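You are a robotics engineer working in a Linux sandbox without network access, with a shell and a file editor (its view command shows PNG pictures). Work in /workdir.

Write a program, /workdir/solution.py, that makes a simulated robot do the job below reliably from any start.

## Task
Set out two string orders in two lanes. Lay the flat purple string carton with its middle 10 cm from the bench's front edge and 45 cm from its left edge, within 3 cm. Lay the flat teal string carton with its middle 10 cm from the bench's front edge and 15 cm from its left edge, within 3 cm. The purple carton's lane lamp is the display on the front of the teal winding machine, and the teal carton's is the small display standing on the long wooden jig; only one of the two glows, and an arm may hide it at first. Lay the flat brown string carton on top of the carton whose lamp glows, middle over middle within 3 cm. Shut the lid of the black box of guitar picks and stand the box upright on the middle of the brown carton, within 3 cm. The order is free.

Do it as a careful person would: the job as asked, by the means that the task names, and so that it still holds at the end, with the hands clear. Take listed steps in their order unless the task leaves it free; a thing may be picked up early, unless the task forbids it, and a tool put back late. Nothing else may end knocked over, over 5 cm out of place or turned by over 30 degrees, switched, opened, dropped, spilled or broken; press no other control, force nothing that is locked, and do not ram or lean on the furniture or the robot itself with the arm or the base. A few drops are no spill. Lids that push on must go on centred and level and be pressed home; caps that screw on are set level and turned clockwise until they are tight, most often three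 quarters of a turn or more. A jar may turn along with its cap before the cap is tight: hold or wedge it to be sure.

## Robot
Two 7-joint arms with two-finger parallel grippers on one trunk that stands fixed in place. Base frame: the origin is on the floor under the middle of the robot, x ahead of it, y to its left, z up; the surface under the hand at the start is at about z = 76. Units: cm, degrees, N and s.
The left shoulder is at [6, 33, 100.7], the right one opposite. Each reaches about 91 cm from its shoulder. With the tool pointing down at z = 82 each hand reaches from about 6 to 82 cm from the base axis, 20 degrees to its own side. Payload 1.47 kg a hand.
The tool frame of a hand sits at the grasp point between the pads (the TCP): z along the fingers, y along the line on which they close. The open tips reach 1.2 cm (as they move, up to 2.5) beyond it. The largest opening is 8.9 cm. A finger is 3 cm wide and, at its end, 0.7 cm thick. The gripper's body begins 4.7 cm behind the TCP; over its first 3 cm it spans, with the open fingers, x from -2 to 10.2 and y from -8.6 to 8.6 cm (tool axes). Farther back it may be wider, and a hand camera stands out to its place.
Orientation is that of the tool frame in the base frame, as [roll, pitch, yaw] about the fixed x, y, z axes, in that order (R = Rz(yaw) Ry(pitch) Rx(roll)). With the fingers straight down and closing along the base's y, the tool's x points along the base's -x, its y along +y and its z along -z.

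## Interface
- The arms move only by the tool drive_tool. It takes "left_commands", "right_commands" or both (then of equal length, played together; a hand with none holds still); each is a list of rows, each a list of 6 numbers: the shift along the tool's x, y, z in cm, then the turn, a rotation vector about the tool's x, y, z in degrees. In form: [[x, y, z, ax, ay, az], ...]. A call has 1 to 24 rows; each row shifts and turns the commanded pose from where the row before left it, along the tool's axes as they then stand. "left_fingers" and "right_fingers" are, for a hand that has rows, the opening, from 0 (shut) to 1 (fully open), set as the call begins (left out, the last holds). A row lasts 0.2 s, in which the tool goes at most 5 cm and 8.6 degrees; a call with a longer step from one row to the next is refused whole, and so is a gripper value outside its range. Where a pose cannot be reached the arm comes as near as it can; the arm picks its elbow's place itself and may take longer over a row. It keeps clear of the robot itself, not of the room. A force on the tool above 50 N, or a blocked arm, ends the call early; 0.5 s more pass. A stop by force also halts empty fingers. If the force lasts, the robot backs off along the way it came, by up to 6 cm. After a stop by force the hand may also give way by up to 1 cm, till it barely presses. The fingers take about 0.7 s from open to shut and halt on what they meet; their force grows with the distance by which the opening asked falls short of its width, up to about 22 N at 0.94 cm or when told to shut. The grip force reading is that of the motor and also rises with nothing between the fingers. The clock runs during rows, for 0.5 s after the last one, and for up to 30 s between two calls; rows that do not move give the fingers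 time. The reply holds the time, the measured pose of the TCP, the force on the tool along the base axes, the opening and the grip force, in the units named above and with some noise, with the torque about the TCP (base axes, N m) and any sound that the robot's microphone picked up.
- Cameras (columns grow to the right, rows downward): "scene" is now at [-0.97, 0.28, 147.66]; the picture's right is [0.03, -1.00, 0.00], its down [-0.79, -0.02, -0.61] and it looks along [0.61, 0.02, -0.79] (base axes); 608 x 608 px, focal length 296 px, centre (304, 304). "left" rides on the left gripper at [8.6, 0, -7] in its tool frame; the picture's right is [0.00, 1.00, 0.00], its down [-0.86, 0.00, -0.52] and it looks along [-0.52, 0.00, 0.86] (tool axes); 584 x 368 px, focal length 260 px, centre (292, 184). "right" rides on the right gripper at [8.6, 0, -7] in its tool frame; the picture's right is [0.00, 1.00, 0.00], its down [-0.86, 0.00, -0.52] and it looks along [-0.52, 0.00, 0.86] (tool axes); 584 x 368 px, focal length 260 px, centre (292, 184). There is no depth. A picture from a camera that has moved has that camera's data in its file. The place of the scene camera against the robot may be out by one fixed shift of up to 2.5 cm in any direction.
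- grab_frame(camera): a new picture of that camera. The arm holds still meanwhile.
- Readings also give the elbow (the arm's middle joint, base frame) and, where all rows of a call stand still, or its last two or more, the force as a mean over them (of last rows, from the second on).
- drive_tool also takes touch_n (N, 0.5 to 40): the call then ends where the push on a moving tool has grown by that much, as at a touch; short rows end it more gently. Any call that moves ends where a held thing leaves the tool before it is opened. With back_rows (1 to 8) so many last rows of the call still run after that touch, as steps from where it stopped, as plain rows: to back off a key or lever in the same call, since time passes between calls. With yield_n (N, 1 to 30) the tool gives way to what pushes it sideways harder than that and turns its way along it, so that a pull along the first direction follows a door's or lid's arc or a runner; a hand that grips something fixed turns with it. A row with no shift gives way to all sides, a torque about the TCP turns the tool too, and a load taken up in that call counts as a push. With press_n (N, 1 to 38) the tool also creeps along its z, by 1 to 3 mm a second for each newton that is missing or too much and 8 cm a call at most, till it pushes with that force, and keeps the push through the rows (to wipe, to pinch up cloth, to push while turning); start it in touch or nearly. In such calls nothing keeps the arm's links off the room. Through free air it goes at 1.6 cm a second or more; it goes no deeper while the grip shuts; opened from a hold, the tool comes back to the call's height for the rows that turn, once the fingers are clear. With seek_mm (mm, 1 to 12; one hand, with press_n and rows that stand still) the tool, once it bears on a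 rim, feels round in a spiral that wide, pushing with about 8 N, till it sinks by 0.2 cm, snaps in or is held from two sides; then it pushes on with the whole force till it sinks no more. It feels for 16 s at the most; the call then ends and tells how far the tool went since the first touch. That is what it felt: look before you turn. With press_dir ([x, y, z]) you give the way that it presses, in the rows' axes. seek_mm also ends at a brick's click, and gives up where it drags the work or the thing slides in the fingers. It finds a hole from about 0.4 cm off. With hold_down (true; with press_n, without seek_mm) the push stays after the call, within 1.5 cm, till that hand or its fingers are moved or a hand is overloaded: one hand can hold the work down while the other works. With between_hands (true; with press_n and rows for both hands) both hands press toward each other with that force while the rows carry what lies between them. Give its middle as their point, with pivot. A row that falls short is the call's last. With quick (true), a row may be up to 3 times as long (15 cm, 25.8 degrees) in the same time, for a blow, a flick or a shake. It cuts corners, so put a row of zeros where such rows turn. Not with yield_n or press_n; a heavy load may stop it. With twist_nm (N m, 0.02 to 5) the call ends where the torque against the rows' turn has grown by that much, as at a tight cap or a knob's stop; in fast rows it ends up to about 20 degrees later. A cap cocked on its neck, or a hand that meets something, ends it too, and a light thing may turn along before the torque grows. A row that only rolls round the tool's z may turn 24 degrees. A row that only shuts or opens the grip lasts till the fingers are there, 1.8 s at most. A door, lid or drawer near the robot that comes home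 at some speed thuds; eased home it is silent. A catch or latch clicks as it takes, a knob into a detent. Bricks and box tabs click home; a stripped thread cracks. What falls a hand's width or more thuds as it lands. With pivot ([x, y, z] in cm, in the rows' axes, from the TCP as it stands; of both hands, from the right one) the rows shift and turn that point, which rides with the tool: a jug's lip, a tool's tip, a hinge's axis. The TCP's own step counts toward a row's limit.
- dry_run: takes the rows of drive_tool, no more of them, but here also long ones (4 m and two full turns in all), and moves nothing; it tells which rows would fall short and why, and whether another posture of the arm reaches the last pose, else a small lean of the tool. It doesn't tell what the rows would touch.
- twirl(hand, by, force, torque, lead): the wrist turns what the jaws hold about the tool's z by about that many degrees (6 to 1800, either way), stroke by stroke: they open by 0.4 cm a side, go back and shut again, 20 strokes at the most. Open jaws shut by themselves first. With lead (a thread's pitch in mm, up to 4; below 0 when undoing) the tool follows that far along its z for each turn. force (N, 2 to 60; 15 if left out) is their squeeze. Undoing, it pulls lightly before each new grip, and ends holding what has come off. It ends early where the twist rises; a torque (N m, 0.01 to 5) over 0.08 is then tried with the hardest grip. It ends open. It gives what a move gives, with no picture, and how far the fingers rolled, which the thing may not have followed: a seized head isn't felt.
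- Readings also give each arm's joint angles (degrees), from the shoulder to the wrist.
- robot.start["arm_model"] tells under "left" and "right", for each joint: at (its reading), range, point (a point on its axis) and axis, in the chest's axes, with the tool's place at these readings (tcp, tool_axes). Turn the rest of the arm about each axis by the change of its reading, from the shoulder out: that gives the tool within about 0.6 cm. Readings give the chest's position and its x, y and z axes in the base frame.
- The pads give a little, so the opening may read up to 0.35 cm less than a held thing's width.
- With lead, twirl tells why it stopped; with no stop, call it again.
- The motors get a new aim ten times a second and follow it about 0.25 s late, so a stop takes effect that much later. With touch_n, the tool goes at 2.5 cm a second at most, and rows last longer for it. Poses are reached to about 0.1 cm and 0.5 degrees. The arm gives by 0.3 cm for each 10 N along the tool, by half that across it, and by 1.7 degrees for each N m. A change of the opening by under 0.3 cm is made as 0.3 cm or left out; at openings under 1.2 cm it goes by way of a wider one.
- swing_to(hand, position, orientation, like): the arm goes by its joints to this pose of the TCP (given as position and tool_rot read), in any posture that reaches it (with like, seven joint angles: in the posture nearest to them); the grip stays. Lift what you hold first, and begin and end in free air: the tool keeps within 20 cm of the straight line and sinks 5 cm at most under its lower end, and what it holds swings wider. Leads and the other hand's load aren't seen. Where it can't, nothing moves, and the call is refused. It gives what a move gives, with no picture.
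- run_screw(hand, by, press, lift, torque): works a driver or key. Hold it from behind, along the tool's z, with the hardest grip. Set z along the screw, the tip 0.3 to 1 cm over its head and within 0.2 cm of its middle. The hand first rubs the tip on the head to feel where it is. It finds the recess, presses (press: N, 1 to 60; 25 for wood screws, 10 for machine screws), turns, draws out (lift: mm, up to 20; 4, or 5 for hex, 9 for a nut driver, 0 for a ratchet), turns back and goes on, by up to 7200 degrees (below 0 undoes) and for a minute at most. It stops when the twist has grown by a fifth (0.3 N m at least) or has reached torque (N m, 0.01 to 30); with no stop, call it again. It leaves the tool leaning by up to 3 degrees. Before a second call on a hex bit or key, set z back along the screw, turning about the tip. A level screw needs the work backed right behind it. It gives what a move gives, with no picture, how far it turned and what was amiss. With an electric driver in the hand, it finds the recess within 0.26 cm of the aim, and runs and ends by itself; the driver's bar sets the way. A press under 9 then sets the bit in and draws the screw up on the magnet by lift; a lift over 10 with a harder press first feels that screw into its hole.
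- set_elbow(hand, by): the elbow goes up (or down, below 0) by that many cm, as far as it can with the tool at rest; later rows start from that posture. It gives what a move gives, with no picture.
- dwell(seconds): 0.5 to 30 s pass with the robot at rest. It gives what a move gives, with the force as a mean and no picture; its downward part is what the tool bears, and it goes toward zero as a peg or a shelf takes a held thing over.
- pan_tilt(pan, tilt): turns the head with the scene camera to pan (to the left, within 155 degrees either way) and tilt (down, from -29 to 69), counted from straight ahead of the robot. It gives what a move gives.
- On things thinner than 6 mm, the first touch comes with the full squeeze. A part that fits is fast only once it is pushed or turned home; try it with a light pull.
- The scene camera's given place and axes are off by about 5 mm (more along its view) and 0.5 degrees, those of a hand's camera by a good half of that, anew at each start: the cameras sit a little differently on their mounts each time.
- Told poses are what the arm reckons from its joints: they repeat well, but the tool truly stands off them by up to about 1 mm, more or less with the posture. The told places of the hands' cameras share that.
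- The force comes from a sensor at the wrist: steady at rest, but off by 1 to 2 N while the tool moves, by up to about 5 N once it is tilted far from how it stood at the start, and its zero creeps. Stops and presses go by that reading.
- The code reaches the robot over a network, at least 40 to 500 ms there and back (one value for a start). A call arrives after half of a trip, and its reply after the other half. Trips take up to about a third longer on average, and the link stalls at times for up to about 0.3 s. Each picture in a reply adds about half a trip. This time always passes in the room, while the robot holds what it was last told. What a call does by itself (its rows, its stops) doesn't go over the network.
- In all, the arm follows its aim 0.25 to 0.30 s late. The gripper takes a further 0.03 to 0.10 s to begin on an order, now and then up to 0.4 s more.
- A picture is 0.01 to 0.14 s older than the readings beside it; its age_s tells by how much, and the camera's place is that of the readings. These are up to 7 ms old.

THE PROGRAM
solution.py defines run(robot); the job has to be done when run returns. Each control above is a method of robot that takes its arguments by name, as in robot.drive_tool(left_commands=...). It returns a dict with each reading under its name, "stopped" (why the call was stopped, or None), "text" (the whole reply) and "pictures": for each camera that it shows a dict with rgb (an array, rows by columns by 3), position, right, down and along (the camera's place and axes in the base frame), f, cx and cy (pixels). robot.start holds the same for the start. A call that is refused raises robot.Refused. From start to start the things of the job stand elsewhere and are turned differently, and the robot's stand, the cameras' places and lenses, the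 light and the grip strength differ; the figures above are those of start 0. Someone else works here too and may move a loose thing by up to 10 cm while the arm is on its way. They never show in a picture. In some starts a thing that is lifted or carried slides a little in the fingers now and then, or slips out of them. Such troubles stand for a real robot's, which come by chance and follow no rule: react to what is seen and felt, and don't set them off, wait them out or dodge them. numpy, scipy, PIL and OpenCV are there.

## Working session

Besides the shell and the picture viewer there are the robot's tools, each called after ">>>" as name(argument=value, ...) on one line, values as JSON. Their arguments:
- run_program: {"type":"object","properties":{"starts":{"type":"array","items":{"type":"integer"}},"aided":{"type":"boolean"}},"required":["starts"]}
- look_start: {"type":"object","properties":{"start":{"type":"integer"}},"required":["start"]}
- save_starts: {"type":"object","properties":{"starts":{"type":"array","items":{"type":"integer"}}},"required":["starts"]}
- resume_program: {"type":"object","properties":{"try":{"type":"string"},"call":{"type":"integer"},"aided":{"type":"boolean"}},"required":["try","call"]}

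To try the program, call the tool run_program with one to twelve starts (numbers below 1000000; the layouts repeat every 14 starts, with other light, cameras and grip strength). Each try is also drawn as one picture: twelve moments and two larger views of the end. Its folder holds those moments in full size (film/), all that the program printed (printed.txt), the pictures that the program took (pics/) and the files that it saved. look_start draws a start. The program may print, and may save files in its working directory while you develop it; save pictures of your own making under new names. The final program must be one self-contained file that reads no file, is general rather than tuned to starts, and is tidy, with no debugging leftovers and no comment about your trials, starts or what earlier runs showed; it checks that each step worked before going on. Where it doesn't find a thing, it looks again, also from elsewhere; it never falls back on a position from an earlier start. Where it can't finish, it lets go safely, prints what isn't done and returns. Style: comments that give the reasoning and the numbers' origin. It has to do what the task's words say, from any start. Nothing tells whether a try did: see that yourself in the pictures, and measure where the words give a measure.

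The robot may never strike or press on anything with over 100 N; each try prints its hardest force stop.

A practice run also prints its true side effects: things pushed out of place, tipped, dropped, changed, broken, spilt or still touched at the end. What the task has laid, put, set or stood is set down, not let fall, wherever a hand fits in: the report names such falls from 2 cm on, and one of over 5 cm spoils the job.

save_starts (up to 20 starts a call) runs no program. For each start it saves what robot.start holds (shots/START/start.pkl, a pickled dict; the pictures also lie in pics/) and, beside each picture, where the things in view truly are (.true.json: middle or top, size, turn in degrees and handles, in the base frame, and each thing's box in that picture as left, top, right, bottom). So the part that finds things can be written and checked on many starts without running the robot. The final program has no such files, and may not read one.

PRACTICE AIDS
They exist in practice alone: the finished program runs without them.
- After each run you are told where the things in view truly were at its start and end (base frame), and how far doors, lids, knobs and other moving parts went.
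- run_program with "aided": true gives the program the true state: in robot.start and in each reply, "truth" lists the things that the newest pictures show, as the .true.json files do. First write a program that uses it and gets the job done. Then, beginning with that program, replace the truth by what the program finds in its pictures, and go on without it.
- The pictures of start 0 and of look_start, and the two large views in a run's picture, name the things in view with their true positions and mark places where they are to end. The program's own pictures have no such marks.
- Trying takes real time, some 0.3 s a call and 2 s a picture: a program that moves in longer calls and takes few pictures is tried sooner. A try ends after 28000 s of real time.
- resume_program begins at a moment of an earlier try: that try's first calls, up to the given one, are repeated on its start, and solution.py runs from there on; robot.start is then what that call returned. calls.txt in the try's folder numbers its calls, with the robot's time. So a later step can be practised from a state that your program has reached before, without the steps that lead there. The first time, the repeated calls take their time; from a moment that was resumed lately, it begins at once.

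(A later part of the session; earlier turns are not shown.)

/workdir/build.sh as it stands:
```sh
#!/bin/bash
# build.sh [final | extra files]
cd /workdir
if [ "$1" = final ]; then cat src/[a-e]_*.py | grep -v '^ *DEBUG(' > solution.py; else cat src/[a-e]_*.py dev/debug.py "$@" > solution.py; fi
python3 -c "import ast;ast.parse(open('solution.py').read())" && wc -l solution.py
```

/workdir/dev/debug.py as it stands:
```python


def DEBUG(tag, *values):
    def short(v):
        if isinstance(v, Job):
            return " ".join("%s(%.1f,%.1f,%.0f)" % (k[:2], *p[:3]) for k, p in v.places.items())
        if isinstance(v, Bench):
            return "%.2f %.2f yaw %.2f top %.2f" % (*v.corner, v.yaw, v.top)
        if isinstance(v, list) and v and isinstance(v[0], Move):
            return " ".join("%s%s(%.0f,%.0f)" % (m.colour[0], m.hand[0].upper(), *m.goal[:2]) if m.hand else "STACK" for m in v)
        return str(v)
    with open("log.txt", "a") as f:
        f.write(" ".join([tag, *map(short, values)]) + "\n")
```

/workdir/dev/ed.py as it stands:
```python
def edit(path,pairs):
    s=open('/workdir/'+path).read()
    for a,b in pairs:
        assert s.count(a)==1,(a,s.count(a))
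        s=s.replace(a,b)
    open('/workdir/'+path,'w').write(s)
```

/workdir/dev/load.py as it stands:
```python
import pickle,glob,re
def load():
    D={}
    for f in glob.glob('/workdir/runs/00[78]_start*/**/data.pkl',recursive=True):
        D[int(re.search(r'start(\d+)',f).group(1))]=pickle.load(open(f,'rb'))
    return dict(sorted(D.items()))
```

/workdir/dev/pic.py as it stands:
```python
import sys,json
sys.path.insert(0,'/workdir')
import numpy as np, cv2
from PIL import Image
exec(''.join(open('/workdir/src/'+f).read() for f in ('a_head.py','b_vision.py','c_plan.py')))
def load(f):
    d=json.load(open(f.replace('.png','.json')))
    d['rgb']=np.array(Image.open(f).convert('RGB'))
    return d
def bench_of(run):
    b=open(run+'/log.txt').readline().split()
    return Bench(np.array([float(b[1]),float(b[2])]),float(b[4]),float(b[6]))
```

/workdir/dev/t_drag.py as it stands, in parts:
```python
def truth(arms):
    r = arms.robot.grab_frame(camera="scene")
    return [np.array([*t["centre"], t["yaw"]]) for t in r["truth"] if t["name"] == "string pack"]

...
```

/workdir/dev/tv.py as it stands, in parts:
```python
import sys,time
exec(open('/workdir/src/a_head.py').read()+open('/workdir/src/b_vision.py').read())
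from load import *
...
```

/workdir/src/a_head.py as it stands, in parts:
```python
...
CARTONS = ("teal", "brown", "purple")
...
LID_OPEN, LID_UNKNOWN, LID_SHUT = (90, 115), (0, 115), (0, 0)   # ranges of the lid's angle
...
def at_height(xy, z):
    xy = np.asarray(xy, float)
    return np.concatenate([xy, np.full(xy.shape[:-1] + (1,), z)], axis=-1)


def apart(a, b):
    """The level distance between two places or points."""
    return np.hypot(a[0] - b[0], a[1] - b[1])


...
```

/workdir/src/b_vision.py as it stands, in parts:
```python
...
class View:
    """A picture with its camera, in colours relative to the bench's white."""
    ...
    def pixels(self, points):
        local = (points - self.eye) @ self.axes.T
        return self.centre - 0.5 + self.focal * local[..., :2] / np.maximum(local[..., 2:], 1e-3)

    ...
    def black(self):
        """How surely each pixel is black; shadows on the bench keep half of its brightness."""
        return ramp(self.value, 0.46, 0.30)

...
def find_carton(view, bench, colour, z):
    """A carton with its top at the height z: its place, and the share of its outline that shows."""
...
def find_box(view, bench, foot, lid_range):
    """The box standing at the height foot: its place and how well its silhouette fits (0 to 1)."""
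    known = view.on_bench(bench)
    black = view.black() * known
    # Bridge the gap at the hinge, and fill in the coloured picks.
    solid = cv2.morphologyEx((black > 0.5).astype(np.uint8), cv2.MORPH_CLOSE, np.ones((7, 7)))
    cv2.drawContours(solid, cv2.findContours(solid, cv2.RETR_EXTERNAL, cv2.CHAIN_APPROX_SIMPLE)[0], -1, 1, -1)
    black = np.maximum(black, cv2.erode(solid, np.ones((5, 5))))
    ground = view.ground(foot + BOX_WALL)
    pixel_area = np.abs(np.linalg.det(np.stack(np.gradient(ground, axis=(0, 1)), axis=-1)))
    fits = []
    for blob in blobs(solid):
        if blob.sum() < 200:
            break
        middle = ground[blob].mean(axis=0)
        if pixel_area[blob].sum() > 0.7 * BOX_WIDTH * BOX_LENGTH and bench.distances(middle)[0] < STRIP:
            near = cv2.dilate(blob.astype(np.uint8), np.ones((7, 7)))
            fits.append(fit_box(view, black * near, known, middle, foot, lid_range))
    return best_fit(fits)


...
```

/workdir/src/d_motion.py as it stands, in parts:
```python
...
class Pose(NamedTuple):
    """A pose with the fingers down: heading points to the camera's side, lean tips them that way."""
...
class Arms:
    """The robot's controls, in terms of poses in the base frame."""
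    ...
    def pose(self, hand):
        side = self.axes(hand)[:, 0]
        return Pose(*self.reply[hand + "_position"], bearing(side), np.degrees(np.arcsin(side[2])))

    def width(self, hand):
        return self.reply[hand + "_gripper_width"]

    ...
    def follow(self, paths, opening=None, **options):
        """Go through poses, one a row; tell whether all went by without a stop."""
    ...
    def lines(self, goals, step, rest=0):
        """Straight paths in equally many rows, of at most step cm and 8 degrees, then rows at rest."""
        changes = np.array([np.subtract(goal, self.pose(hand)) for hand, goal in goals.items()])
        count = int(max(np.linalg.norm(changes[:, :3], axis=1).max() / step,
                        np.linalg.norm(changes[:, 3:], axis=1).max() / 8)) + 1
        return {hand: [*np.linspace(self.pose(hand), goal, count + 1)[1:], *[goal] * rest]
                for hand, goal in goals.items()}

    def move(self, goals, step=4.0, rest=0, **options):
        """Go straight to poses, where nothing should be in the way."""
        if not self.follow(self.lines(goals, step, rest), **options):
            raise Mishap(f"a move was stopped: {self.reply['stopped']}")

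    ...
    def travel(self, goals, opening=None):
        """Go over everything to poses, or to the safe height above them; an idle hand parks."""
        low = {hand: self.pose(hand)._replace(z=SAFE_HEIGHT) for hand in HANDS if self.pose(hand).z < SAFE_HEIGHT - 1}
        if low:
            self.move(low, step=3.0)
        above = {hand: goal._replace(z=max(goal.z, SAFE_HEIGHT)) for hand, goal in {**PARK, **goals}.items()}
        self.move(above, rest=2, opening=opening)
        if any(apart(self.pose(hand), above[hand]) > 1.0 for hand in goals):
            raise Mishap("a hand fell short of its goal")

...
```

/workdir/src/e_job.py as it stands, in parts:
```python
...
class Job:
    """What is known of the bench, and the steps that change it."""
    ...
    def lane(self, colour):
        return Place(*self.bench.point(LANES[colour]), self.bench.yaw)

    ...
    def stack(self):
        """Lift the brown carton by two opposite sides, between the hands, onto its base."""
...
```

>>> run_program(starts=[39,40,41,42,43,44,45,46,47,48,49,50], aided=true)

```text
start 39: the program ran to its end; ended at 282 s after 123 calls; force stops 0; side effects: none; picture: runs/022_start39/film.png
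truly, at the start (base frame, cm): string pack middle [57.0, 24.0, 76.4], turned -90.0 degrees; workbench top [74.6, -12.5, 76.0], turned -90.0 degrees; string pack middle [59.2, 2.4, 76.4], turned -94.0 degrees; string pack middle [42.6, -10.3, 76.4], turned -104.0 degrees; pick box lid middle [62.5, -34.8, 82.9], turned to 100.1 degrees (shut 0.0, open 110.0); pick box middle [57.2, -34.5, 77.3], turned -93.0 degrees; guitar pick middle [55.6, -33.2, 76.5], turned -61.0 degrees; guitar pick middle [58.7, -35.8, 76.5], turned 9.0 degrees; jig tuning key middle [65.8, 6.2, 77.5], turned to 0.0 degrees (shut 0.0, open 360.0); string jig middle [70.8, 25.0, 79.3], turned -90.0 degrees; felt dauber middle [67.5, -37.5, 78.0], turned -38.0 degrees; wax tin middle [70.0, -27.0, 77.0], turned -90.0 degrees; sanding stick middle [69.2, -17.2, 76.6], turned -12.0 degrees; sanding block middle [70.5, -8.0, 77.4], turned -127.0 degrees; polishing pad middle [71.5, -48.5, 77.3]
truly, at the end (base frame, cm): string pack middle [46.6, 35.5, 76.4], turned -86.0 degrees; workbench top [74.6, -12.5, 76.0], turned -90.0 degrees; string pack middle [46.2, 35.0, 77.2], turned -90.0 degrees; string pack middle [45.7, 4.7, 76.4], turned -91.0 degrees; pick box lid middle [46.0, 34.8, 80.7], turned to -0.0 degrees (shut 0.0, open 110.0); pick box middle [46.0, 34.8, 78.9], turned -90.0 degrees
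truly, parts that move: pick box lid turns from 0 (shut) to 110 (open) degrees: 100.1 at the start, -0 to 100.1 on the way, -0 at the end; jig tuning key turns from 0 (shut) to 360 (open) degrees: 0 at the start, 0 to 0 on the way, 0 at the end; speed dial turns from 0 (shut) to 120 (open) degrees: 0 at the start, 0 to 0 on the way, 0 at the end; polishing wheel turns from 0 (shut) to 360 (open) degrees: 0 at the start, 0 to 0 on the way, 0 at the end; winder faceplate turns from 0 (shut) to 360 (open) degrees: 0 at the start, 0 to 0 on the way, 0 at the end
The job is done.

start 40: the program ran to its end; ended at 288 s after 132 calls; force stops 0; side effects: none; picture: runs/022_start40/film.png
truly, at the start (base frame, cm): string pack middle [56.8, 20.3, 76.4], turned 93.0 degrees; workbench top [79.6, -17.5, 76.0], turned -90.0 degrees; string pack middle [59.1, -2.4, 76.4], turned 1.0 degrees; string pack middle [62.0, -15.0, 76.4], turned -90.0 degrees; pick box lid middle [50.6, -26.6, 82.9], turned to 100.1 degrees (shut 0.0, open 110.0); pick box middle [47.3, -22.4, 77.3], turned -142.0 degrees; guitar pick middle [47.3, -24.4, 76.5], turned -40.0 degrees; guitar pick middle [47.3, -20.3, 76.5], turned -110.0 degrees; jig tuning key middle [70.8, 1.2, 77.5], turned to 0.0 degrees (shut 0.0, open 360.0)
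truly, at the end (base frame, cm): string pack middle [50.7, 30.6, 76.4], turned 90.0 degrees; workbench top [79.6, -17.5, 76.0], turned -90.0 degrees; string pack middle [50.8, 30.6, 77.2], turned 0.0 degrees; string pack middle [51.3, 0.4, 76.4], turned -90.0 degrees; pick box lid middle [50.8, 30.7, 80.7], turned to -0.0 degrees (shut 0.0, open 110.0); pick box middle [50.9, 30.7, 78.9], turned -90.0 degrees
truly, parts that move: pick box lid turns from 0 (shut) to 110 (open) degrees: 100.1 at the start, -0 to 100.1 on the way, -0 at the end; jig tuning key turns from 0 (shut) to 360 (open) degrees: 0 at the start, 0 to 0 on the way, 0 at the end; winder faceplate turns from 0 (shut) to 360 (open) degrees: 0 at the start, 0 to 0 on the way, 0 at the end
The job is done.

start 41: the program ran to its end; ended at 306 s after 139 calls; force stops 0; side effects: none; picture: runs/022_start41/film.png
truly, at the start (base frame, cm): string pack middle [60.7, 38.6, 76.4], turned 5.0 degrees; workbench top [79.6, -7.5, 76.0], turned -90.0 degrees; string pack middle [62.0, 12.0, 76.4], turned -90.0 degrees; string pack middle [62.0, -5.0, 76.4], turned -90.0 degrees; pick box lid middle [53.4, -33.6, 82.9], turned to 100.1 degrees (shut 0.0, open 110.0); pick box middle [48.2, -34.9, 77.3], turned -76.0 degrees; guitar pick middle [46.3, -34.1, 76.5], turned -44.0 degrees; guitar pick middle [50.0, -35.7, 76.5], turned 26.0 degrees; felt dauber middle [72.5, -32.5, 78.0], turned -38.0 degrees; wax tin middle [75.0, -22.0, 77.0], turned -90.0 degrees; sanding stick middle [74.2, -12.2, 76.6], turned -12.0 degrees; jig tuning key middle [70.8, 11.2, 77.5], turned to 0.0 degrees (shut 0.0, open 360.0)
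truly, at the end (base frame, cm): string pack middle [51.2, 40.2, 76.4], turned 1.0 degrees; workbench top [79.6, -7.5, 76.0], turned -90.0 degrees; string pack middle [51.0, 40.1, 77.2], turned -90.0 degrees; string pack middle [51.3, 9.8, 76.4], turned -90.0 degrees; pick box lid middle [51.1, 40.0, 80.7], turned to -0.0 degrees (shut 0.0, open 110.0); pick box middle [51.1, 40.0, 78.9], turned -90.0 degrees
truly, parts that move: pick box lid turns from 0 (shut) to 110 (open) degrees: 100.1 at the start, -0 to 100.1 on the way, -0 at the end; jig tuning key turns from 0 (shut) to 360 (open) degrees: 0 at the start, 0 to 0 on the way, 0 at the end; speed dial turns from 0 (shut) to 120 (open) degrees: 0 at the start, 0 to 0 on the way, 0 at the end; winder faceplate turns from 0 (shut) to 360 (open) degrees: 0 at the start, 0 to 0 on the way, 0 at the end; polishing wheel turns from 0 (shut) to 360 (open) degrees: 0 at the start, 0 to 0 on the way, 0 at the end
Looking again: the brown carton has moved away from the fingers
The job is done.

start 42: the program ran to its end; ended at 230 s after 119 calls; force stops 0; side effects: none; picture: runs/022_start42/film.png
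truly, at the start (base frame, cm): string pack middle [62.0, 24.0, 76.4], turned -90.0 degrees; workbench top [79.6, -12.5, 76.0], turned -90.0 degrees; string pack middle [58.0, 8.7, 76.4], turned -95.0 degrees; string pack middle [49.6, -6.9, 76.4], turned -12.0 degrees; pick box lid middle [50.3, -39.3, 82.9], turned to 100.1 degrees (shut 0.0, open 110.0); pick box middle [55.6, -38.7, 77.3], turned 96.0 degrees; guitar pick middle [53.9, -37.6, 76.5], turned -162.0 degrees; guitar pick middle [57.3, -39.8, 76.5], turned 128.0 degrees
truly, at the end (base frame, cm): string pack middle [51.2, 35.2, 76.4], turned -85.0 degrees; workbench top [79.6, -12.5, 76.0], turned -90.0 degrees; string pack middle [51.2, 35.2, 77.2], turned -91.0 degrees; string pack middle [50.8, 5.2, 76.4], turned 0.0 degrees; pick box lid middle [51.2, 35.4, 80.7], turned to -0.0 degrees (shut 0.0, open 110.0); pick box middle [51.1, 35.4, 78.9], turned 89.0 degrees
truly, parts that move: pick box lid turns from 0 (shut) to 110 (open) degrees: 100.1 at the start, -0 to 100.1 on the way, -0 at the end; jig tuning key turns from 0 (shut) to 360 (open) degrees: 0 at the start, 0 to 0 on the way, 0 at the end; speed dial turns from 0 (shut) to 120 (open) degrees: 0 at the start, 0 to 0 on the way, 0 at the end; polishing wheel turns from 0 (shut) to 360 (open) degrees: 0 at the start, 0 to 0 on the way, 0 at the end; winder faceplate turns from 0 (shut) to 360 (open) degrees: 0 at the start, 0 to 0 on the way, 0 at the end
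The job is done.

start 43: the program ran to its end; ended at 274 s after 129 calls; force stops 0; side effects: none; picture: runs/022_start43/film.png
truly, at the start (base frame, cm): string pack middle [59.1, 19.6, 76.4], turned -85.0 degrees; workbench top [84.6, -12.5, 76.0], turned -90.0 degrees; string pack middle [67.0, 7.0, 76.4], turned -90.0 degrees; string pack middle [65.2, -11.8, 76.4], turned 84.0 degrees; pick box lid middle [65.4, -30.7, 82.9], turned to 100.1 degrees (shut 0.0, open 110.0); pick box middle [63.7, -35.8, 77.3], turned -19.0 degrees; jig tuning key middle [75.8, 6.2, 77.5], turned to 0.0 degrees (shut 0.0, open 360.0); guitar pick middle [62.0, -37.0, 76.5], turned 13.0 degrees; guitar pick middle [65.3, -34.8, 76.5], turned 83.0 degrees
truly, at the end (base frame, cm): string pack middle [56.3, 34.8, 76.4], turned -89.0 degrees; workbench top [84.6, -12.5, 76.0], turned -90.0 degrees; string pack middle [56.2, 34.9, 77.2], turned -90.0 degrees; string pack middle [55.8, 5.2, 76.4], turned 89.0 degrees; pick box lid middle [56.1, 35.1, 80.7], turned to -0.0 degrees (shut 0.0, open 110.0); pick box middle [56.1, 35.1, 78.9], turned -90.0 degrees
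truly, parts that move: pick box lid turns from 0 (shut) to 110 (open) degrees: 100.1 at the start, -0 to 100.1 on the way, -0 at the end; jig tuning key turns from 0 (shut) to 360 (open) degrees: 0 at the start, 0 to 0 on the way, 0 at the end; winder faceplate turns from 0 (shut) to 360 (open) degrees: 0 at the start, 0 to 0 on the way, 0 at the end; press ram slides from 0 (shut) to 27 (open) mm: 0 at the start, 0 to 0 on the way, 0 at the end
The job is done.

start 44: the program ran to its end; ended at 331 s after 134 calls; force stops 0; side effects: none; picture: runs/022_start44/film.png
truly, at the start (base frame, cm): string pack middle [62.0, 19.0, 76.4], turned -90.0 degrees; workbench top [79.6, -17.5, 76.0], turned -90.0 degrees; string pack middle [53.5, -3.0, 76.4], turned -3.0 degrees; string pack middle [62.0, -15.0, 76.4], turned -90.0 degrees; pick box lid middle [45.7, -35.7, 82.9], turned to 100.1 degrees (shut 0.0, open 110.0); pick box middle [51.1, -36.0, 77.3], turned 87.0 degrees; guitar pick middle [49.6, -34.7, 76.5], turned -171.0 degrees; guitar pick middle [52.7, -37.4, 76.5], turned 119.0 degrees
truly, at the end (base frame, cm): string pack middle [51.5, 29.5, 76.4], turned -89.0 degrees; workbench top [79.6, -17.5, 76.0], turned -90.0 degrees; string pack middle [51.4, 29.8, 77.2], turned 0.0 degrees; string pack middle [51.4, 0.2, 76.4], turned -91.0 degrees; pick box lid middle [51.3, 29.9, 80.7], turned to -0.0 degrees (shut 0.0, open 110.0); pick box middle [51.2, 29.9, 78.9], turned 89.0 degrees
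truly, parts that move: pick box lid turns from 0 (shut) to 110 (open) degrees: 100.1 at the start, -0 to 100.1 on the way, -0 at the end; jig tuning key turns from 0 (shut) to 360 (open) degrees: 0 at the start, 0 to 0 on the way, 0 at the end; polisher switch turns from -11 (shut) to 11 (open) degrees: -11 at the start, -11 to -11 on the way, -11 at the end; speed dial turns from 0 (shut) to 120 (open) degrees: 0 at the start, 0 to 0 on the way, 0 at the end; polishing wheel turns from 0 (shut) to 360 (open) degrees: 0 at the start, 0 to 0 on the way, 0 at the end; winder faceplate turns from 0 (shut) to 360 (open) degrees: 0 at the start, 0 to 0 on the way, 0 at the end
The job is done.

start 45: the program ran to its end; ended at 278 s after 139 calls; force stops 0; side effects: none; picture: runs/022_start45/film.png
truly, at the start (base frame, cm): string pack middle [68.2, 21.7, 76.4], turned -5.0 degrees; workbench top [84.6, -12.5, 76.0], turned -90.0 degrees; string pack middle [67.0, 7.0, 76.4], turned -90.0 degrees; string pack middle [70.2, -8.3, 76.4], turned -1.0 degrees; pick box lid middle [49.6, -35.6, 82.9], turned to 100.1 degrees (shut 0.0, open 110.0); pick box middle [51.8, -40.5, 77.3], turned 24.0 degrees; guitar pick middle [51.3, -42.5, 76.5], turned 56.0 degrees; kitchen scale middle [91.0, 73.0, 96.9], turned -90.0 degrees
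truly, at the end (base frame, cm): string pack middle [56.3, 34.8, 76.4], turned 1.0 degrees; workbench top [84.6, -12.5, 76.0], turned -90.0 degrees; string pack middle [56.2, 34.7, 77.2], turned -90.0 degrees; string pack middle [56.4, 4.8, 76.4], turned -1.0 degrees; pick box lid middle [56.4, 34.6, 80.7], turned to -0.0 degrees (shut 0.0, open 110.0); pick box middle [56.4, 34.6, 78.9], turned 90.0 degrees
truly, parts that move: pick box lid turns from 0 (shut) to 110 (open) degrees: 100.1 at the start, -0 to 100.1 on the way, -0 at the end; jig tuning key turns from 0 (shut) to 360 (open) degrees: 0 at the start, 0 to 0 on the way, 0 at the end; polisher switch turns from -11 (shut) to 11 (open) degrees: -11 at the start, -11 to -11 on the way, -11 at the end; winder faceplate turns from 0 (shut) to 360 (open) degrees: 0 at the start, 0 to 0 on the way, 0 at the end; polishing wheel turns from 0 (shut) to 360 (open) degrees: 0 at the start, 0 to 0 on the way, 0 at the end; press ram slides from 0 (shut) to 27 (open) mm: 0 at the start, 0 to 0 on the way, 0 at the end
Looking again: the purple carton has moved away from the fingers
The job is done.

start 46: the program ran to its end; ended at 243 s after 121 calls; force stops 0; side effects: none; picture: runs/022_start46/film.png
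truly, at the start (base frame, cm): string pack middle [57.0, 24.0, 76.4], turned -90.0 degrees; workbench top [74.6, -12.5, 76.0], turned -90.0 degrees; string pack middle [55.9, 8.0, 76.4], turned 89.0 degrees; string pack middle [57.0, -10.0, 76.4], turned -90.0 degrees; pick box lid middle [49.8, -44.2, 82.9], turned to 100.1 degrees (shut 0.0, open 110.0); pick box middle [45.4, -41.1, 77.3], turned -126.0 degrees; felt dauber middle [67.5, -37.5, 78.0], turned -38.0 degrees; guitar pick middle [44.8, -39.1, 76.5], turned -94.0 degrees; guitar pick middle [45.9, -43.0, 76.5], turned -24.0 degrees; wax tin middle [70.0, -27.0, 77.0], turned -90.0 degrees; polishing pad middle [71.5, -48.5, 77.3]; sanding stick middle [69.2, -17.2, 76.6], turned -12.0 degrees; guitar pickup middle [79.5, -41.5, 76.9], turned -121.0 degrees; new fret middle [78.0, -18.0, 77.9], slid to 0.0 (shut 0.0, open 0.2); fretboard sample middle [78.0, -18.0, 77.0], turned -90.0 degrees; jack nut middle [67.5, -59.5, 78.0], turned -118.0 degrees
truly, at the end (base frame, cm): string pack middle [46.1, 35.6, 76.4], turned -88.0 degrees; workbench top [74.6, -12.5, 76.0], turned -90.0 degrees; string pack middle [46.3, 34.9, 77.2], turned 90.0 degrees; string pack middle [46.5, 4.7, 76.4], turned -90.0 degrees; pick box lid middle [47.0, 34.4, 80.7], turned to -0.0 degrees (shut 0.0, open 110.0); pick box middle [47.0, 34.4, 78.9], turned -90.0 degrees
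truly, parts that move: pick box lid turns from 0 (shut) to 110 (open) degrees: 100.1 at the start, -0 to 100.1 on the way, -0 at the end; new fret slides from 0 (shut) to 2 (open) mm: 0 at the start, 0 to 0 on the way, 0 at the end; jig tuning key turns from 0 (shut) to 360 (open) degrees: 0 at the start, 0 to 0 on the way, 0 at the end; speed dial turns from 0 (shut) to 120 (open) degrees: 0 at the start, 0 to 0 on the way, 0 at the end; polishing wheel turns from 0 (shut) to 360 (open) degrees: 0 at the start, 0 to 0 on the way, 0 at the end
The job is done.

start 47: the program ran to its end; ended at 271 s after 133 calls; force stops 0; side effects: none; picture: runs/022_start47/film.png
truly, at the start (base frame, cm): string pack middle [56.9, 24.4, 76.4], turned -95.0 degrees; workbench top [79.6, -7.5, 76.0], turned -90.0 degrees; string pack middle [62.0, 12.0, 76.4], turned -90.0 degrees; string pack middle [45.7, -8.4, 76.4], turned 87.0 degrees; pick box lid middle [56.4, -49.3, 82.9], turned to 100.1 degrees (shut 0.0, open 110.0); pick box middle [57.4, -44.0, 77.3], turned 170.0 degrees; guitar pick middle [55.9, -45.3, 76.5], turned -88.0 degrees; guitar pick middle [58.9, -42.6, 76.5], turned -158.0 degrees; felt dauber middle [72.5, -32.5, 78.0], turned -38.0 degrees; jig tuning key middle [70.8, 11.2, 77.5], turned to 0.0 degrees (shut 0.0, open 360.0)
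truly, at the end (base frame, cm): string pack middle [51.4, 39.9, 76.4], turned -90.0 degrees; workbench top [79.6, -7.5, 76.0], turned -90.0 degrees; string pack middle [51.3, 40.1, 77.2], turned -90.0 degrees; string pack middle [51.3, 10.0, 76.4], turned 90.0 degrees; pick box lid middle [51.6, 39.9, 80.7], turned to -0.0 degrees (shut 0.0, open 110.0); pick box middle [51.6, 39.9, 78.9], turned -90.0 degrees
truly, parts that move: pick box lid turns from 0 (shut) to 110 (open) degrees: 100.1 at the start, -0 to 100.1 on the way, -0 at the end; jig tuning key turns from 0 (shut) to 360 (open) degrees: 0 at the start, 0 to 0 on the way, 0 at the end; polisher switch turns from -11 (shut) to 11 (open) degrees: -11 at the start, -11 to -11 on the way, -11 at the end; speed dial turns from 0 (shut) to 120 (open) degrees: 0 at the start, 0 to 0 on the way, 0 at the end; winder faceplate turns from 0 (shut) to 360 (open) degrees: 0 at the start, 0 to 0 on the way, 0 at the end
The job is done.

start 48: the program ran to its end; ended at 283 s after 141 calls; force stops 0; side effects: none; picture: runs/022_start48/film.png
truly, at the start (base frame, cm): string pack middle [63.1, 29.8, 76.4], turned -88.0 degrees; workbench top [79.6, -7.5, 76.0], turned -90.0 degrees; string pack middle [60.0, 11.9, 76.4], turned 87.0 degrees; string pack middle [60.8, -1.7, 76.4], turned 2.0 degrees; pick box lid middle [59.8, -24.9, 82.9], turned to 100.1 degrees (shut 0.0, open 110.0); pick box middle [55.3, -22.1, 77.3], turned -122.0 degrees; guitar pick middle [54.6, -20.2, 76.5], turned -90.0 degrees; guitar pick middle [55.9, -24.0, 76.5], turned -20.0 degrees; jig tuning key middle [70.8, 11.2, 77.5], turned to 0.0 degrees (shut 0.0, open 360.0)
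truly, at the end (base frame, cm): string pack middle [51.3, 40.2, 76.4], turned -86.0 degrees; workbench top [79.6, -7.5, 76.0], turned -90.0 degrees; string pack middle [51.1, 40.0, 77.2], turned 90.0 degrees; string pack middle [51.1, 10.2, 76.4], turned 1.0 degrees; pick box lid middle [51.4, 39.7, 80.7], turned to -0.0 degrees (shut 0.0, open 110.0); pick box middle [51.5, 39.7, 78.9], turned -90.0 degrees
truly, parts that move: pick box lid turns from 0 (shut) to 110 (open) degrees: 100.1 at the start, -0 to 100.1 on the way, -0 at the end; jig tuning key turns from 0 (shut) to 360 (open) degrees: 0 at the start, 0 to 0 on the way, 0 at the end; polishing wheel turns from 0 (shut) to 360 (open) degrees: 0 at the start, 0 to 0 on the way, 0 at the end; winder faceplate turns from 0 (shut) to 360 (open) degrees: 0 at the start, 0 to 0 on the way, 0 at the end
Looking again: the purple carton has moved away from the fingers
The job is done.

start 49: the program ran to its end; ended at 244 s after 120 calls; force stops 0; side effects: none; picture: runs/022_start49/film.png
truly, at the start (base frame, cm): string pack middle [59.8, 25.4, 76.4], turned 177.0 degrees; workbench top [74.6, -12.5, 76.0], turned -90.0 degrees; string pack middle [43.7, 9.7, 76.4], turned 92.0 degrees; string pack middle [45.4, -10.2, 76.4], turned 179.0 degrees; pick box lid middle [46.6, -38.7, 82.9], turned to 100.1 degrees (shut 0.0, open 110.0); pick box middle [48.2, -43.8, 77.3], turned 17.0 degrees; guitar pick middle [48.9, -42.0, 76.5], turned 119.0 degrees; guitar pick middle [47.5, -45.7, 76.5], turned 49.0 degrees; jig tuning key middle [65.8, 6.2, 77.5], turned to 0.0 degrees (shut 0.0, open 360.0); felt dauber middle [67.5, -37.5, 78.0], turned -38.0 degrees; string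 jig middle [70.8, 25.0, 79.3], turned -90.0 degrees; wax tin middle [70.0, -27.0, 77.0], turned -90.0 degrees; sanding block middle [70.5, -8.0, 77.4], turned -127.0 degrees; sanding stick middle [69.2, -17.2, 76.6], turned -12.0 degrees; polishing pad middle [71.5, -48.5, 77.3]; pickup bobbin middle [80.5, 6.0, 76.8], turned -68.0 degrees
truly, at the end (base frame, cm): string pack middle [46.2, 35.2, 76.4], turned 179.0 degrees; workbench top [74.6, -12.5, 76.0], turned -90.0 degrees; string pack middle [46.2, 35.4, 77.2], turned 91.0 degrees; string pack middle [46.4, 5.6, 76.4], turned 180.0 degrees; pick box lid middle [46.4, 35.5, 80.7], turned to -0.0 degrees (shut 0.0, open 110.0); pick box middle [46.4, 35.5, 78.9], turned 90.0 degrees
truly, parts that move: pick box lid turns from 0 (shut) to 110 (open) degrees: 100.1 at the start, -0 to 100.1 on the way, -0 at the end; jig tuning key turns from 0 (shut) to 360 (open) degrees: 0 at the start, 0 to 0 on the way, 0 at the end; polisher switch turns from -11 (shut) to 11 (open) degrees: -11 at the start, -11 to -11 on the way, -11 at the end; polishing wheel turns from 0 (shut) to 360 (open) degrees: 0 at the start, 0 to 0 on the way, 0 at the end; speed dial turns from 0 (shut) to 120 (open) degrees: 0 at the start, 0 to 0 on the way, 0 at the end; winder faceplate turns from 0 (shut) to 360 (open) degrees: 0 at the start, 0 to 0 on the way, 0 at the end
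Looking again: a move was stopped: stopped in row 4 (right hand): the held thing left the tool; the commanded pose is now the measured one
Looking again: a move was stopped: stopped in row 2 (left hand): the held thing left the tool; the commanded pose is now the measured one
The job is done.

start 50: the program ran to its end; ended at 264 s after 132 calls; force stops 0; side effects: none; picture: runs/022_start50/film.png
truly, at the start (base frame, cm): string pack middle [66.0, 21.7, 76.4], turned 179.0 degrees; workbench top [79.6, -12.5, 76.0], turned -90.0 degrees; string pack middle [52.5, 3.7, 76.4], turned -3.0 degrees; string pack middle [55.1, -21.8, 76.4], turned -178.0 degrees; pick box lid middle [50.0, -43.4, 82.9], turned to 100.1 degrees (shut 0.0, open 110.0); pick box middle [46.9, -39.0, 77.3], turned -145.0 degrees; guitar pick middle [47.0, -36.9, 76.5], turned -113.0 degrees; guitar pick middle [46.8, -41.0, 76.5], turned -43.0 degrees
truly, at the end (base frame, cm): string pack middle [51.4, 34.4, 76.4], turned -177.0 degrees; workbench top [79.6, -12.5, 76.0], turned -90.0 degrees; string pack middle [51.4, 34.8, 77.2], turned 0.0 degrees; string pack middle [50.4, 5.0, 76.4], turned 180.0 degrees; pick box lid middle [51.0, 34.8, 80.7], turned to -0.0 degrees (shut 0.0, open 110.0); pick box middle [51.1, 34.8, 78.9], turned -90.0 degrees
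truly, parts that move: pick box lid turns from 0 (shut) to 110 (open) degrees: 100.1 at the start, -0 to 100.1 on the way, -0 at the end; jig tuning key turns from 0 (shut) to 360 (open) degrees: 0 at the start, 0 to 0 on the way, 0 at the end; polisher switch turns from -11 (shut) to 11 (open) degrees: -11 at the start, -11 to -11 on the way, -11 at the end; speed dial turns from 0 (shut) to 120 (open) degrees: 0 at the start, 0 to 0 on the way, 0 at the end; polishing wheel turns from 0 (shut) to 360 (open) degrees: 0 at the start, 0 to 0 on the way, 0 at the end
Looking again: the purple carton has moved away from the fingers
The job is done.
```

```bash
cd /workdir/dev; python3 - <<'EOF'
from ed import edit
edit('src/d_motion.py',[('''        if low:
            self.move(low, step=3.0)
''','''        # Leaving a carton that was pressed on can end the first call, like the loss of a held thing.
        if low and not self.follow(self.lines(low, step=3.0)):
            self.move(low, step=3.0)
''')])
EOF
cat > tl.py <<'EOF'
import glob,time,sys
from multiprocessing import Pool
exec(open('/workdir/dev/pic.py').read())
def one(run):
    b=bench_of(run); T=[json.loads(l) for l in open(run+'/truth.jsonl')]
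    fs=[f for f in sorted(glob.glob(run+'/pics/*.png')) if '/000_' not in f]
    assert len(fs)==len(T),(len(fs),len(T))
    out=[]; shut=False
    for f,t in zip(fs,T):
        if t['camera']=='scene': continue
        d=load(f); z=d['position'][2]
        v=View(d,b.top,z>100)
        packs=[x['centre'] for x in t['truth'] if x['name']=='string pack']
        up=any(p[2]>76.9 for p in packs)
        kind='survey' if z>115 else 'close' if z>100 else 'hover'
        for c in CARTONS:
            if c=='teal' and up: continue
            p,s=find_carton(v,b,c,b.top+(1.6 if c=='brown' and up else 0.8))
            cand=[q for q in packs if (q[2]>76.9)==(c=='brown' and up)]
            if s>(0.25 if kind=='hover' else 0.35):
                q=min(cand,key=lambda q:apart(q,p),default=(0,0))
                out.append((f,kind,c,float(s),float(apart(q,p)),float(apart(p,v.eye))))
        box=[x['centre'] for x in t['truth'] if x['name']=='pick box']; lid=[x['centre'] for x in t['truth'] if x['name']=='pick box lid']
        if box and lid and kind!='hover':
            p,s=find_box(v,b,box[0][2]-1.3,LID_OPEN if lid[0][2]-box[0][2]>3 else LID_SHUT)
            if apart(box[0],v.eye)<(28 if kind=='survey' else 6): out.append((f,kind,'box',float(s),float(apart(box[0],p)) if p else 99,float(apart(box[0],v.eye))))
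    return out
with Pool(2) as P: R=sum(P.map(one,sys.argv[1:]),[])
for kind in ('survey','close','hover'):
    for c in (*CARTONS,'box'):
        r=[x for x in R if x[1]==kind and x[2]==c and x[5]<(28 if kind=='survey' else 10)]
        if r: print(kind,c,len(r),'err 50/95/max',np.percentile([x[4] for x in r],[50,95,100]).round(2),'score min/5',np.percentile([x[3] for x in r],[0,5]).round(2))
for x in R:
    if x[4]>1.3: print(x[0][-26:],*x[1:3],np.round(x[3:],2))
EOF
python3 tl.py ../runs/022_* 2>&1 | cut -c1-140 | tail -50
```

```text
survey teal 57 err 50/95/max [0.27 0.69 0.78] score min/5 [0.6  0.72]
survey brown 132 err 50/95/max [0.29 0.75 0.88] score min/5 [0.41 0.57]
survey purple 108 err 50/95/max [0.34 0.55 0.64] score min/5 [0.64 0.69]
close teal 24 err 50/95/max [0.26 0.53 0.59] score min/5 [0.86 0.86]
close brown 43 err 50/95/max [0.24 0.55 0.7 ] score min/5 [0.8  0.86]
close purple 16 err 50/95/max [0.19 0.36 0.37] score min/5 [0.84 0.85]
hover teal 15 err 50/95/max [0.24 0.55 0.65] score min/5 [0.45 0.45]
hover brown 19 err 50/95/max [0.26 0.51 0.77] score min/5 [0.36 0.36]
hover purple 15 err 50/95/max [0.21 0.94 2.14] score min/5 [0.36 0.41]
start45/pics/103_right.png hover purple [0.36 2.14 9.6 ]
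_start50/pics/011_left.png survey purple [ 0.74  1.44 47.02]
_start50/pics/020_left.png survey purple [ 0.8   1.37 46.15]
_start50/pics/038_left.png survey purple [ 0.72  1.39 45.88]
_start50/pics/053_left.png survey purple [ 0.76  1.43 45.91]
_start50/pics/085_left.png survey purple [ 0.75  1.36 46.08]
```

```bash
cd /workdir/dev; python3 - <<'EOF'
s=open('tl.py').read()
s=s.replace("if box and lid and kind!='hover':","n=int(os.path.basename(f)[:3])\n        if box and kind!='hover':")
s=s.replace("LID_OPEN if lid[0][2]-box[0][2]>3 else LID_SHUT","LID_OPEN if n<30 else LID_SHUT")
s=s.replace("out.append((f,kind,'box',","out.append((f,kind,'open' if n<30 else 'onstack' if box[0][2]>78 else 'box',")
s=s.replace("import glob,","import os,glob,").replace("(*CARTONS,'box')","(*CARTONS,'box','open','onstack')")
s=s.replace("for c in CARTONS:\n","for c in (CARTONS if os.environ.get('C') else ()):\n")
open('tl.py','w').write(s)
EOF
python3 tl.py ../runs/022_* 2>&1 | cut -c1-140 | tail -20
```

```text
survey box 81 err 50/95/max [0.29 0.52 0.6 ] score min/5 [0.8  0.82]
survey open 12 err 50/95/max [0.29 0.65 0.72] score min/5 [0.84 0.87]
survey onstack 13 err 50/95/max [0.4  0.76 0.82] score min/5 [0.67 0.73]
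close box 24 err 50/95/max [0.27 0.46 0.57] score min/5 [0.89 0.9 ]
close open 12 err 50/95/max [0.24 0.46 0.54] score min/5 [0.91 0.92]
```

```bash
cd /workdir/dev; cat >> tl.py <<'EOF'
if os.environ.get('W'):
    worst=sorted([x for x in R if x[2]==os.environ['W']],key=lambda x:x[3])[:4]
    ims=[]
    for x in worst:
        print(x)
        f=x[0]; b=bench_of(f.split('/pics/')[0]); d=load(f); v=View(d,b.top)
        p,s=find_box(v,b,b.top+(1.6 if x[2]=='onstack' else 0),LID_SHUT)
        u,w=v.pixels(at_height(p.xy,79)).astype(int); u=np.clip(u,50,530); w=np.clip(w,50,157)
        win=np.s_[w-50:w+50,u-50:u+50]
        ims.append(np.vstack([d['rgb'][win],(np.stack([v.black()]*3,-1)*255).astype(np.uint8)[win]]))
    Image.fromarray(np.hstack(ims)).resize((1200,600),Image.NEAREST).save('../tmp/worst.png')
EOF
W=onstack python3 tl.py ../runs/022_* 2>&1 | cut -c1-140 | tail -4
```

```text
('../runs/022_start44/pics/162_left.png', 'survey', 'onstack', 0.6697961091995239, 0.4784288672771583, 11.061523403220729)
('../runs/022_start46/pics/148_left.png', 'survey', 'onstack', 0.7646573185920715, 0.817602772954324, 10.798208184694346)
('../runs/022_start43/pics/157_left.png', 'survey', 'onstack', 0.8047573566436768, 0.06478681251974731, 10.823700845829029)
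('../runs/022_start50/pics/160_left.png', 'survey', 'onstack', 0.8107998371124268, 0.5376743945219007, 7.80896920214185)
```

View /workdir/tmp/worst.png

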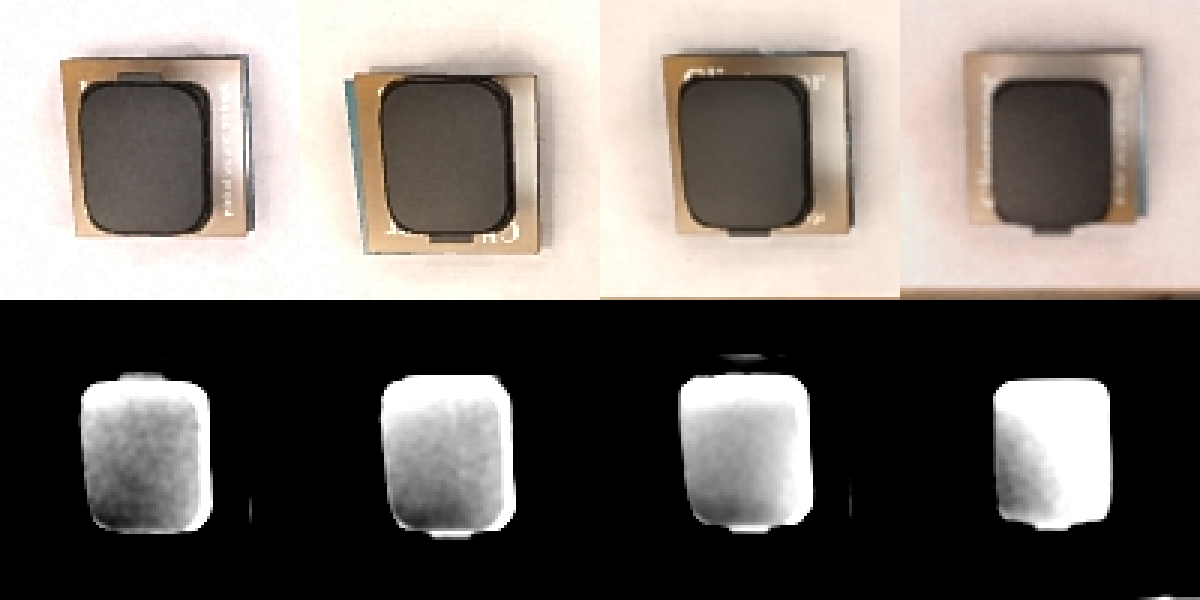

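```bash
cd /workdir/dev; python3 - <<'EOF'
from ed import edit
edit('src/b_vision.py',[('''    # Bridge the gap at the hinge, and fill in the coloured picks.
    solid = cv2.morphologyEx((black > 0.5)''','''    # Bridge the gap at the hinge, and fill in the coloured picks and the grey sheen on the lid.
    solid = cv2.morphologyEx((black > 0.15)''')])
EOF
python3 tl.py ../runs/022_* 2>&1 | cut -c1-140 | tail -8; python3 tv.py | grep box | cut -c1-110
```

```text
survey box 81 err 50/95/max [0.29 0.52 0.61] score min/5 [0.84 0.85]
survey open 12 err 50/95/max [0.29 0.66 0.72] score min/5 [0.85 0.88]
survey onstack 13 err 50/95/max [0.45 0.75 0.77] score min/5 [0.84 0.85]
close box 24 err 50/95/max [0.26 0.48 0.57] score min/5 [0.88 0.9 ]
close open 12 err 50/95/max [0.23 0.47 0.55] score min/5 [0.88 0.89]
      box | none |  -0.4   0.4  -2 l 96 q0.91 |  -0.4   0.2   1 l107 q0.97  t2.4
      box | none |  -0.3   0.5   0 l 96 q0.93 |  -0.3   0.3   0 l 97 q0.93  t2.1
      box | none |  -0.3  -0.2   1 l111 q0.96 |  -0.1  -0.0   0 l105 q0.97  t2.0
      box | none |  -0.1  -0.1   2 l 97 q0.91 |  -0.3  -0.1   2 l 96 q0.95  t2.1
      box | none |  -0.2  -0.4   3 l 98 q0.93 |  -0.2  -0.1   0 l 99 q0.95  t2.2
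      box | none |  -0.7  -0.0  -1 l 94 q0.91 |  -0.8   0.1  -0 l 97 q0.93  t2.1
      box | none |  -0.2   0.4  -0 l 97 q0.93 |  -0.1   0.2  -1 l 97 q0.91  t2.0
      box | none |  -0.1   0.2  -3 l101 q0.83 |  -0.2   0.2   0 l 96 q0.93  t2.0
      box | none |   0.1   0.1   5 l 97 q0.90 |   0.2  -0.2  -0 l 95 q0.92  t2.2
      box |   0.0  -1.1  81 l115 q0.90 |   0.4   0.2  -1 l 96 q0.92 |   0.3   0.3   1 l 96 q0.92  t2.9
      box | none |   0.1  -0.8  -3 l 97 q0.92 |   0.2  -0.6  -0 l106 q0.97  t2.0
      box | none |   0.5  -0.2   2 l100 q0.92 |   0.3  -0.0   0 l104 q0.91  t2.3
      box |  -0.1  -0.1   5 l 94 q0.91 |   0.2  -0.1   0 l 98 q0.91 |   0.2  -0.1  -0 l 98 q0.94  t2.6
      box | none |  -0.1   0.2   2 l100 q0.90 |   0.0   0.3   0 l 98 q0.94  t2.6
```

```bash
cd /workdir; grep -n -e grab runs/022_start48/calls.txt | tail -12 | tr '\n' ' '; tail -12 runs/022_start48/log.txt; cat > dev/t_drop.py <<'EOF'


DROPS = [4.0, 15.5, 33.5, 35.3]
_follow = Arms.follow
def follow(self, paths, opening=None, **options):
    if list(paths) == ["left"] and DROPS and not options and abs(self.width("left") - 7) < 0.3 and paths["left"][-1][1] > 37:
        y = DROPS.pop(0)
        path = [Pose(*p) for p in paths["left"]]
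        head = [p for p in path if p.y < y]
        nxt = path[len(head)]
        _follow(self, {"left": head + [nxt._replace(y=y)] * 2})
        DEBUG("DROP at", np.round(self.pose("left"), 1))
        _follow(self, {"left": [self.pose("left")] * 5}, 1.0)
        return False
    return _follow(self, paths, opening, **options)
Arms.follow = follow
def _pic(self, camera):
    r = self.robot.grab_frame(camera=camera)
    if camera == "left":
        DEBUG("   truth", " ".join("%s(%.1f,%.1f,%.1f)" % (t["name"][-4:], *t["centre"]) for t in r["truth"] if t["name"] in ("string pack", "pick box", "pick box lid")))
    return r["pictures"][camera]
Arms.picture = _pic
_prepare = Job.prepare
def prepare(self):
    _prepare(self)
    self.lid_range = LID_SHUT
    self.lifted = True
    self.places = {c: self.lane("teal" if c != "purple" else c) for c in CARTONS}
Job.prepare = prepare
EOF
./build.sh dev/t_drop.py
```

```text
99:99 190.8 s grab_frame 101:101 195.3 s grab_frame 104:104 202.4 s grab_frame 110:110 214.5 s grab_frame 111:111 214.7 s grab_frame 113:113 218.3 s grab_frame 123:123 240.5 s grab_frame 124:124 240.7 s grab_frame 126:126 245.1 s grab_frame 128:128 248.9 s grab_frame 139:139 278.2 s grab_frame 140:140 278.4 s grab_frame touch 0.02
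survey te(51.1,39.7,-1) br(51.1,39.7,-1) pu(51.2,9.9,0) bo(55.3,-21.9,146)
plan []
grip 6.99 None
grip 6.99 None
set down 0.12
survey te(51.1,39.7,-1) br(51.1,39.7,-1) pu(51.1,9.9,0) bo(55.2,-10.8,1)
plan []
grip 6.99 None
grip 6.99 None
set down -0.03
survey te(51.2,39.6,-1) br(51.2,39.6,-1) pu(51.1,9.9,0) bo(51.4,39.5,181)
1090 solution.py
```

>>> resume_program(try="runs/022_start48", call=124, aided=true)

```text
start 48: the program ran to its end; ended at 392 s after 76 calls; force stops 0; side effects: none; picture: runs/023_start48/film.png
truly, at the start (base frame, cm): string pack middle [63.1, 29.8, 76.4], turned -88.0 degrees; workbench top [79.6, -7.5, 76.0], turned -90.0 degrees; string pack middle [60.0, 11.9, 76.4], turned 87.0 degrees; string pack middle [60.8, -1.7, 76.4], turned 2.0 degrees; pick box lid middle [59.8, -24.9, 82.9], turned to 100.1 degrees (shut 0.0, open 110.0); pick box middle [55.3, -22.1, 77.3], turned -122.0 degrees; guitar pick middle [54.6, -20.2, 76.5], turned -90.0 degrees; guitar pick middle [55.9, -24.0, 76.5], turned -20.0 degrees; jig tuning key middle [70.8, 11.2, 77.5], turned to 0.0 degrees (shut 0.0, open 360.0)
truly, at the end (base frame, cm): string pack middle [51.3, 40.2, 76.4], turned -86.0 degrees; workbench top [79.6, -7.5, 76.0], turned -90.0 degrees; string pack middle [51.1, 40.0, 77.2], turned 90.0 degrees; string pack middle [51.1, 10.2, 76.4], turned 1.0 degrees; pick box lid middle [51.1, 39.8, 80.7], turned to -0.0 degrees (shut 0.0, open 110.0); pick box middle [51.2, 39.8, 78.9], turned -90.0 degrees
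truly, parts that move: pick box lid turns from 0 (shut) to 110 (open) degrees: 100.1 at the start, -0 to 100.1 on the way, -0 at the end; jig tuning key turns from 0 (shut) to 360 (open) degrees: 0 at the start, 0 to 0 on the way, 0 at the end; polisher switch turns from -11 (shut) to 11 (open) degrees: -11 at the start, -11 to -11 on the way, -11 at the end; winder switch turns from -11 (shut) to 11 (open) degrees: -11 at the start, -11 to -11 on the way, -11 at the end; reset button slides from 0 (shut) to 3 (open) mm: -0 at the start, -0 to -0 on the way, -0 at the end; speed dial turns from 0 (shut) to 120 (open) degrees: 0 at the start, 0 to 0 on the way, 0 at the end; polishing wheel turns from 0 (shut) to 360 (open) degrees: 0 at the start, 0 to 0 on the way, 0 at the end
Looking again: the box is not firmly between the fingers
Looking again: the box is not firmly between the fingers
Looking again: the box is not firmly between the fingers
The job is done.
```

```bash
cd /workdir; cut -c1-170 runs/023_start48/log.txt | grep -v grip | head -80
```

```text
   truth pack(51.3,40.2,76.4) pack(51.1,40.0,77.2) pack(51.1,10.2,76.4)  lid(55.2,-10.7,79.1)  box(55.3,-10.7,77.3)
bench 41.27 55.24 yaw -0.20 top 75.94 teal
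   truth pack(51.3,40.2,76.4) pack(51.1,40.0,77.2) pack(51.1,10.2,76.4)  lid(55.2,-10.7,79.1)  box(55.3,-10.7,77.3)
survey te(51.2,39.7,-0) br(51.2,39.7,-0) pu(51.1,9.9,0) bo(55.1,-10.8,1)
plan []
   truth pack(51.3,40.2,76.4) pack(51.1,40.0,77.2) pack(51.1,10.2,76.4)  lid(55.2,-10.7,79.1)  box(55.3,-10.7,77.3)
   truth pack(51.3,40.2,76.4) pack(51.1,40.0,77.2) pack(51.1,10.2,76.4)  lid(55.2,-10.7,79.1)  box(55.3,-10.7,77.3)
DROP at [53.7  4.  82.4  0.3  0. ]
   truth pack(51.3,40.2,76.4) pack(51.1,40.0,77.2) pack(51.1,10.2,76.4)  lid(54.0,2.3,79.5)  box(54.0,2.6,77.8)
survey te(51.0,39.7,-1) br(51.0,39.7,-1) pu(51.1,10.0,1) bo(53.9,2.6,185)
plan []
   truth pack(51.3,40.2,76.4) pack(51.1,40.0,77.2) pack(51.1,10.2,76.4)  lid(54.0,2.3,79.5)  box(54.0,2.6,77.8)
   truth pack(51.3,40.2,76.4) pack(51.1,40.0,77.2) pack(51.1,10.2,76.4)  lid(54.0,2.3,79.5)  box(54.0,2.6,77.8)
DROP at [52.8 15.2 83.1  2.9 -0.2]
   truth pack(51.3,40.2,76.4) pack(51.1,40.0,77.2) pack(51.1,10.2,76.4)  lid(53.4,10.3,79.9)  box(53.5,10.3,78.1)
survey te(51.2,39.7,-0) br(51.2,39.7,-0) pu(51.1,9.9,0) bo(53.4,10.3,7)
plan []
   truth pack(51.3,40.2,76.4) pack(51.1,40.0,77.2) pack(51.1,10.2,76.4)  lid(53.4,10.3,79.9)  box(53.5,10.3,78.1)
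   truth pack(51.3,40.2,76.4) pack(51.1,40.0,77.2) pack(51.1,10.2,76.4)  lid(53.4,10.3,79.9)  box(53.5,10.3,78.1)
DROP at [51.6 33.5 82.4  1.2 -0.1]
   truth pack(51.3,40.2,76.4) pack(51.1,40.0,77.2) pack(51.1,10.2,76.4)  lid(52.2,31.7,79.9)  box(52.2,32.2,78.3)
survey te(51.2,39.7,-0) br(51.2,39.7,-0) pu(51.1,9.9,1) bo(52.0,31.8,-0)
plan []
   truth pack(51.3,40.2,76.4) pack(51.1,40.0,77.2) pack(51.1,10.2,76.4)  lid(52.2,31.7,79.9)  box(52.2,32.2,78.3)
   truth pack(51.3,40.2,76.4) pack(51.1,40.0,77.2) pack(51.1,10.2,76.4)  lid(52.2,31.7,79.9)  box(52.2,32.2,78.3)
set down 0.08
   truth pack(51.3,40.2,76.4) pack(51.1,40.0,77.2) pack(51.1,10.2,76.4)  lid(51.1,39.8,80.7)  box(51.2,39.8,78.9)
survey te(51.0,39.7,-2) br(51.0,39.7,-2) pu(51.1,9.9,0) bo(51.4,39.5,9)
```

```bash
cd /workdir; ls runs/017_start25/pics | grep png | head -9 | tr '\n' ' '; python3 - <<'EOF'
exec(open('/workdir/dev/pic.py').read())
run='runs/017_start25'; b=bench_of(run)
a=Image.open(run+'/pics/005_scene.png').convert('RGB').crop((150,170,390,330)).resize((960,640),Image.LANCZOS)
c=Image.open(run+'/pics/013_left.png').convert('RGB').crop((52,0,532,210)).resize((960,420),Image.LANCZOS)
W=Image.new('RGB',(960,1060)); W.paste(a,(0,0)); W.paste(c,(0,640)); W.save('tmp/lamps.png')
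EOF
```

```text
000_left.png 000_right.png 000_scene.png 005_scene.png 007_scene.png 009_scene.png 011_scene.png 013_left.png 016_left.png Traceback (most recent call last):
  File "<stdin>", line 2, in <module>
  File "<string>", line 12, in bench_of
ValueError: could not convert string to float: "['teal']"
```

View /workdir/tmp/lamps.png

```text
The path /workdir/tmp/lamps.png does not exist. Please provide a valid path.
```

```bash
cd /workdir; sed -i "s/b=open(run+'\/log.txt').readline().split()/b=[l for l in open(run+'\/log.txt') if l.startswith('bench')][0].split()/" dev/pic.py; python3 - <<'EOF'
exec(open('/workdir/dev/pic.py').read())
run='runs/017_start25'; b=bench_of(run)
a=Image.open(run+'/pics/005_scene.png').convert('RGB').crop((150,170,390,330)).resize((960,640),Image.LANCZOS)
c=Image.open(run+'/pics/013_left.png').convert('RGB').crop((52,0,532,210)).resize((960,420),Image.LANCZOS)
W=Image.new('RGB',(960,1060)); W.paste(a,(0,0)); W.paste(c,(0,640)); W.save('tmp/lamps.png')
EOF
```

```text
(no output)
```

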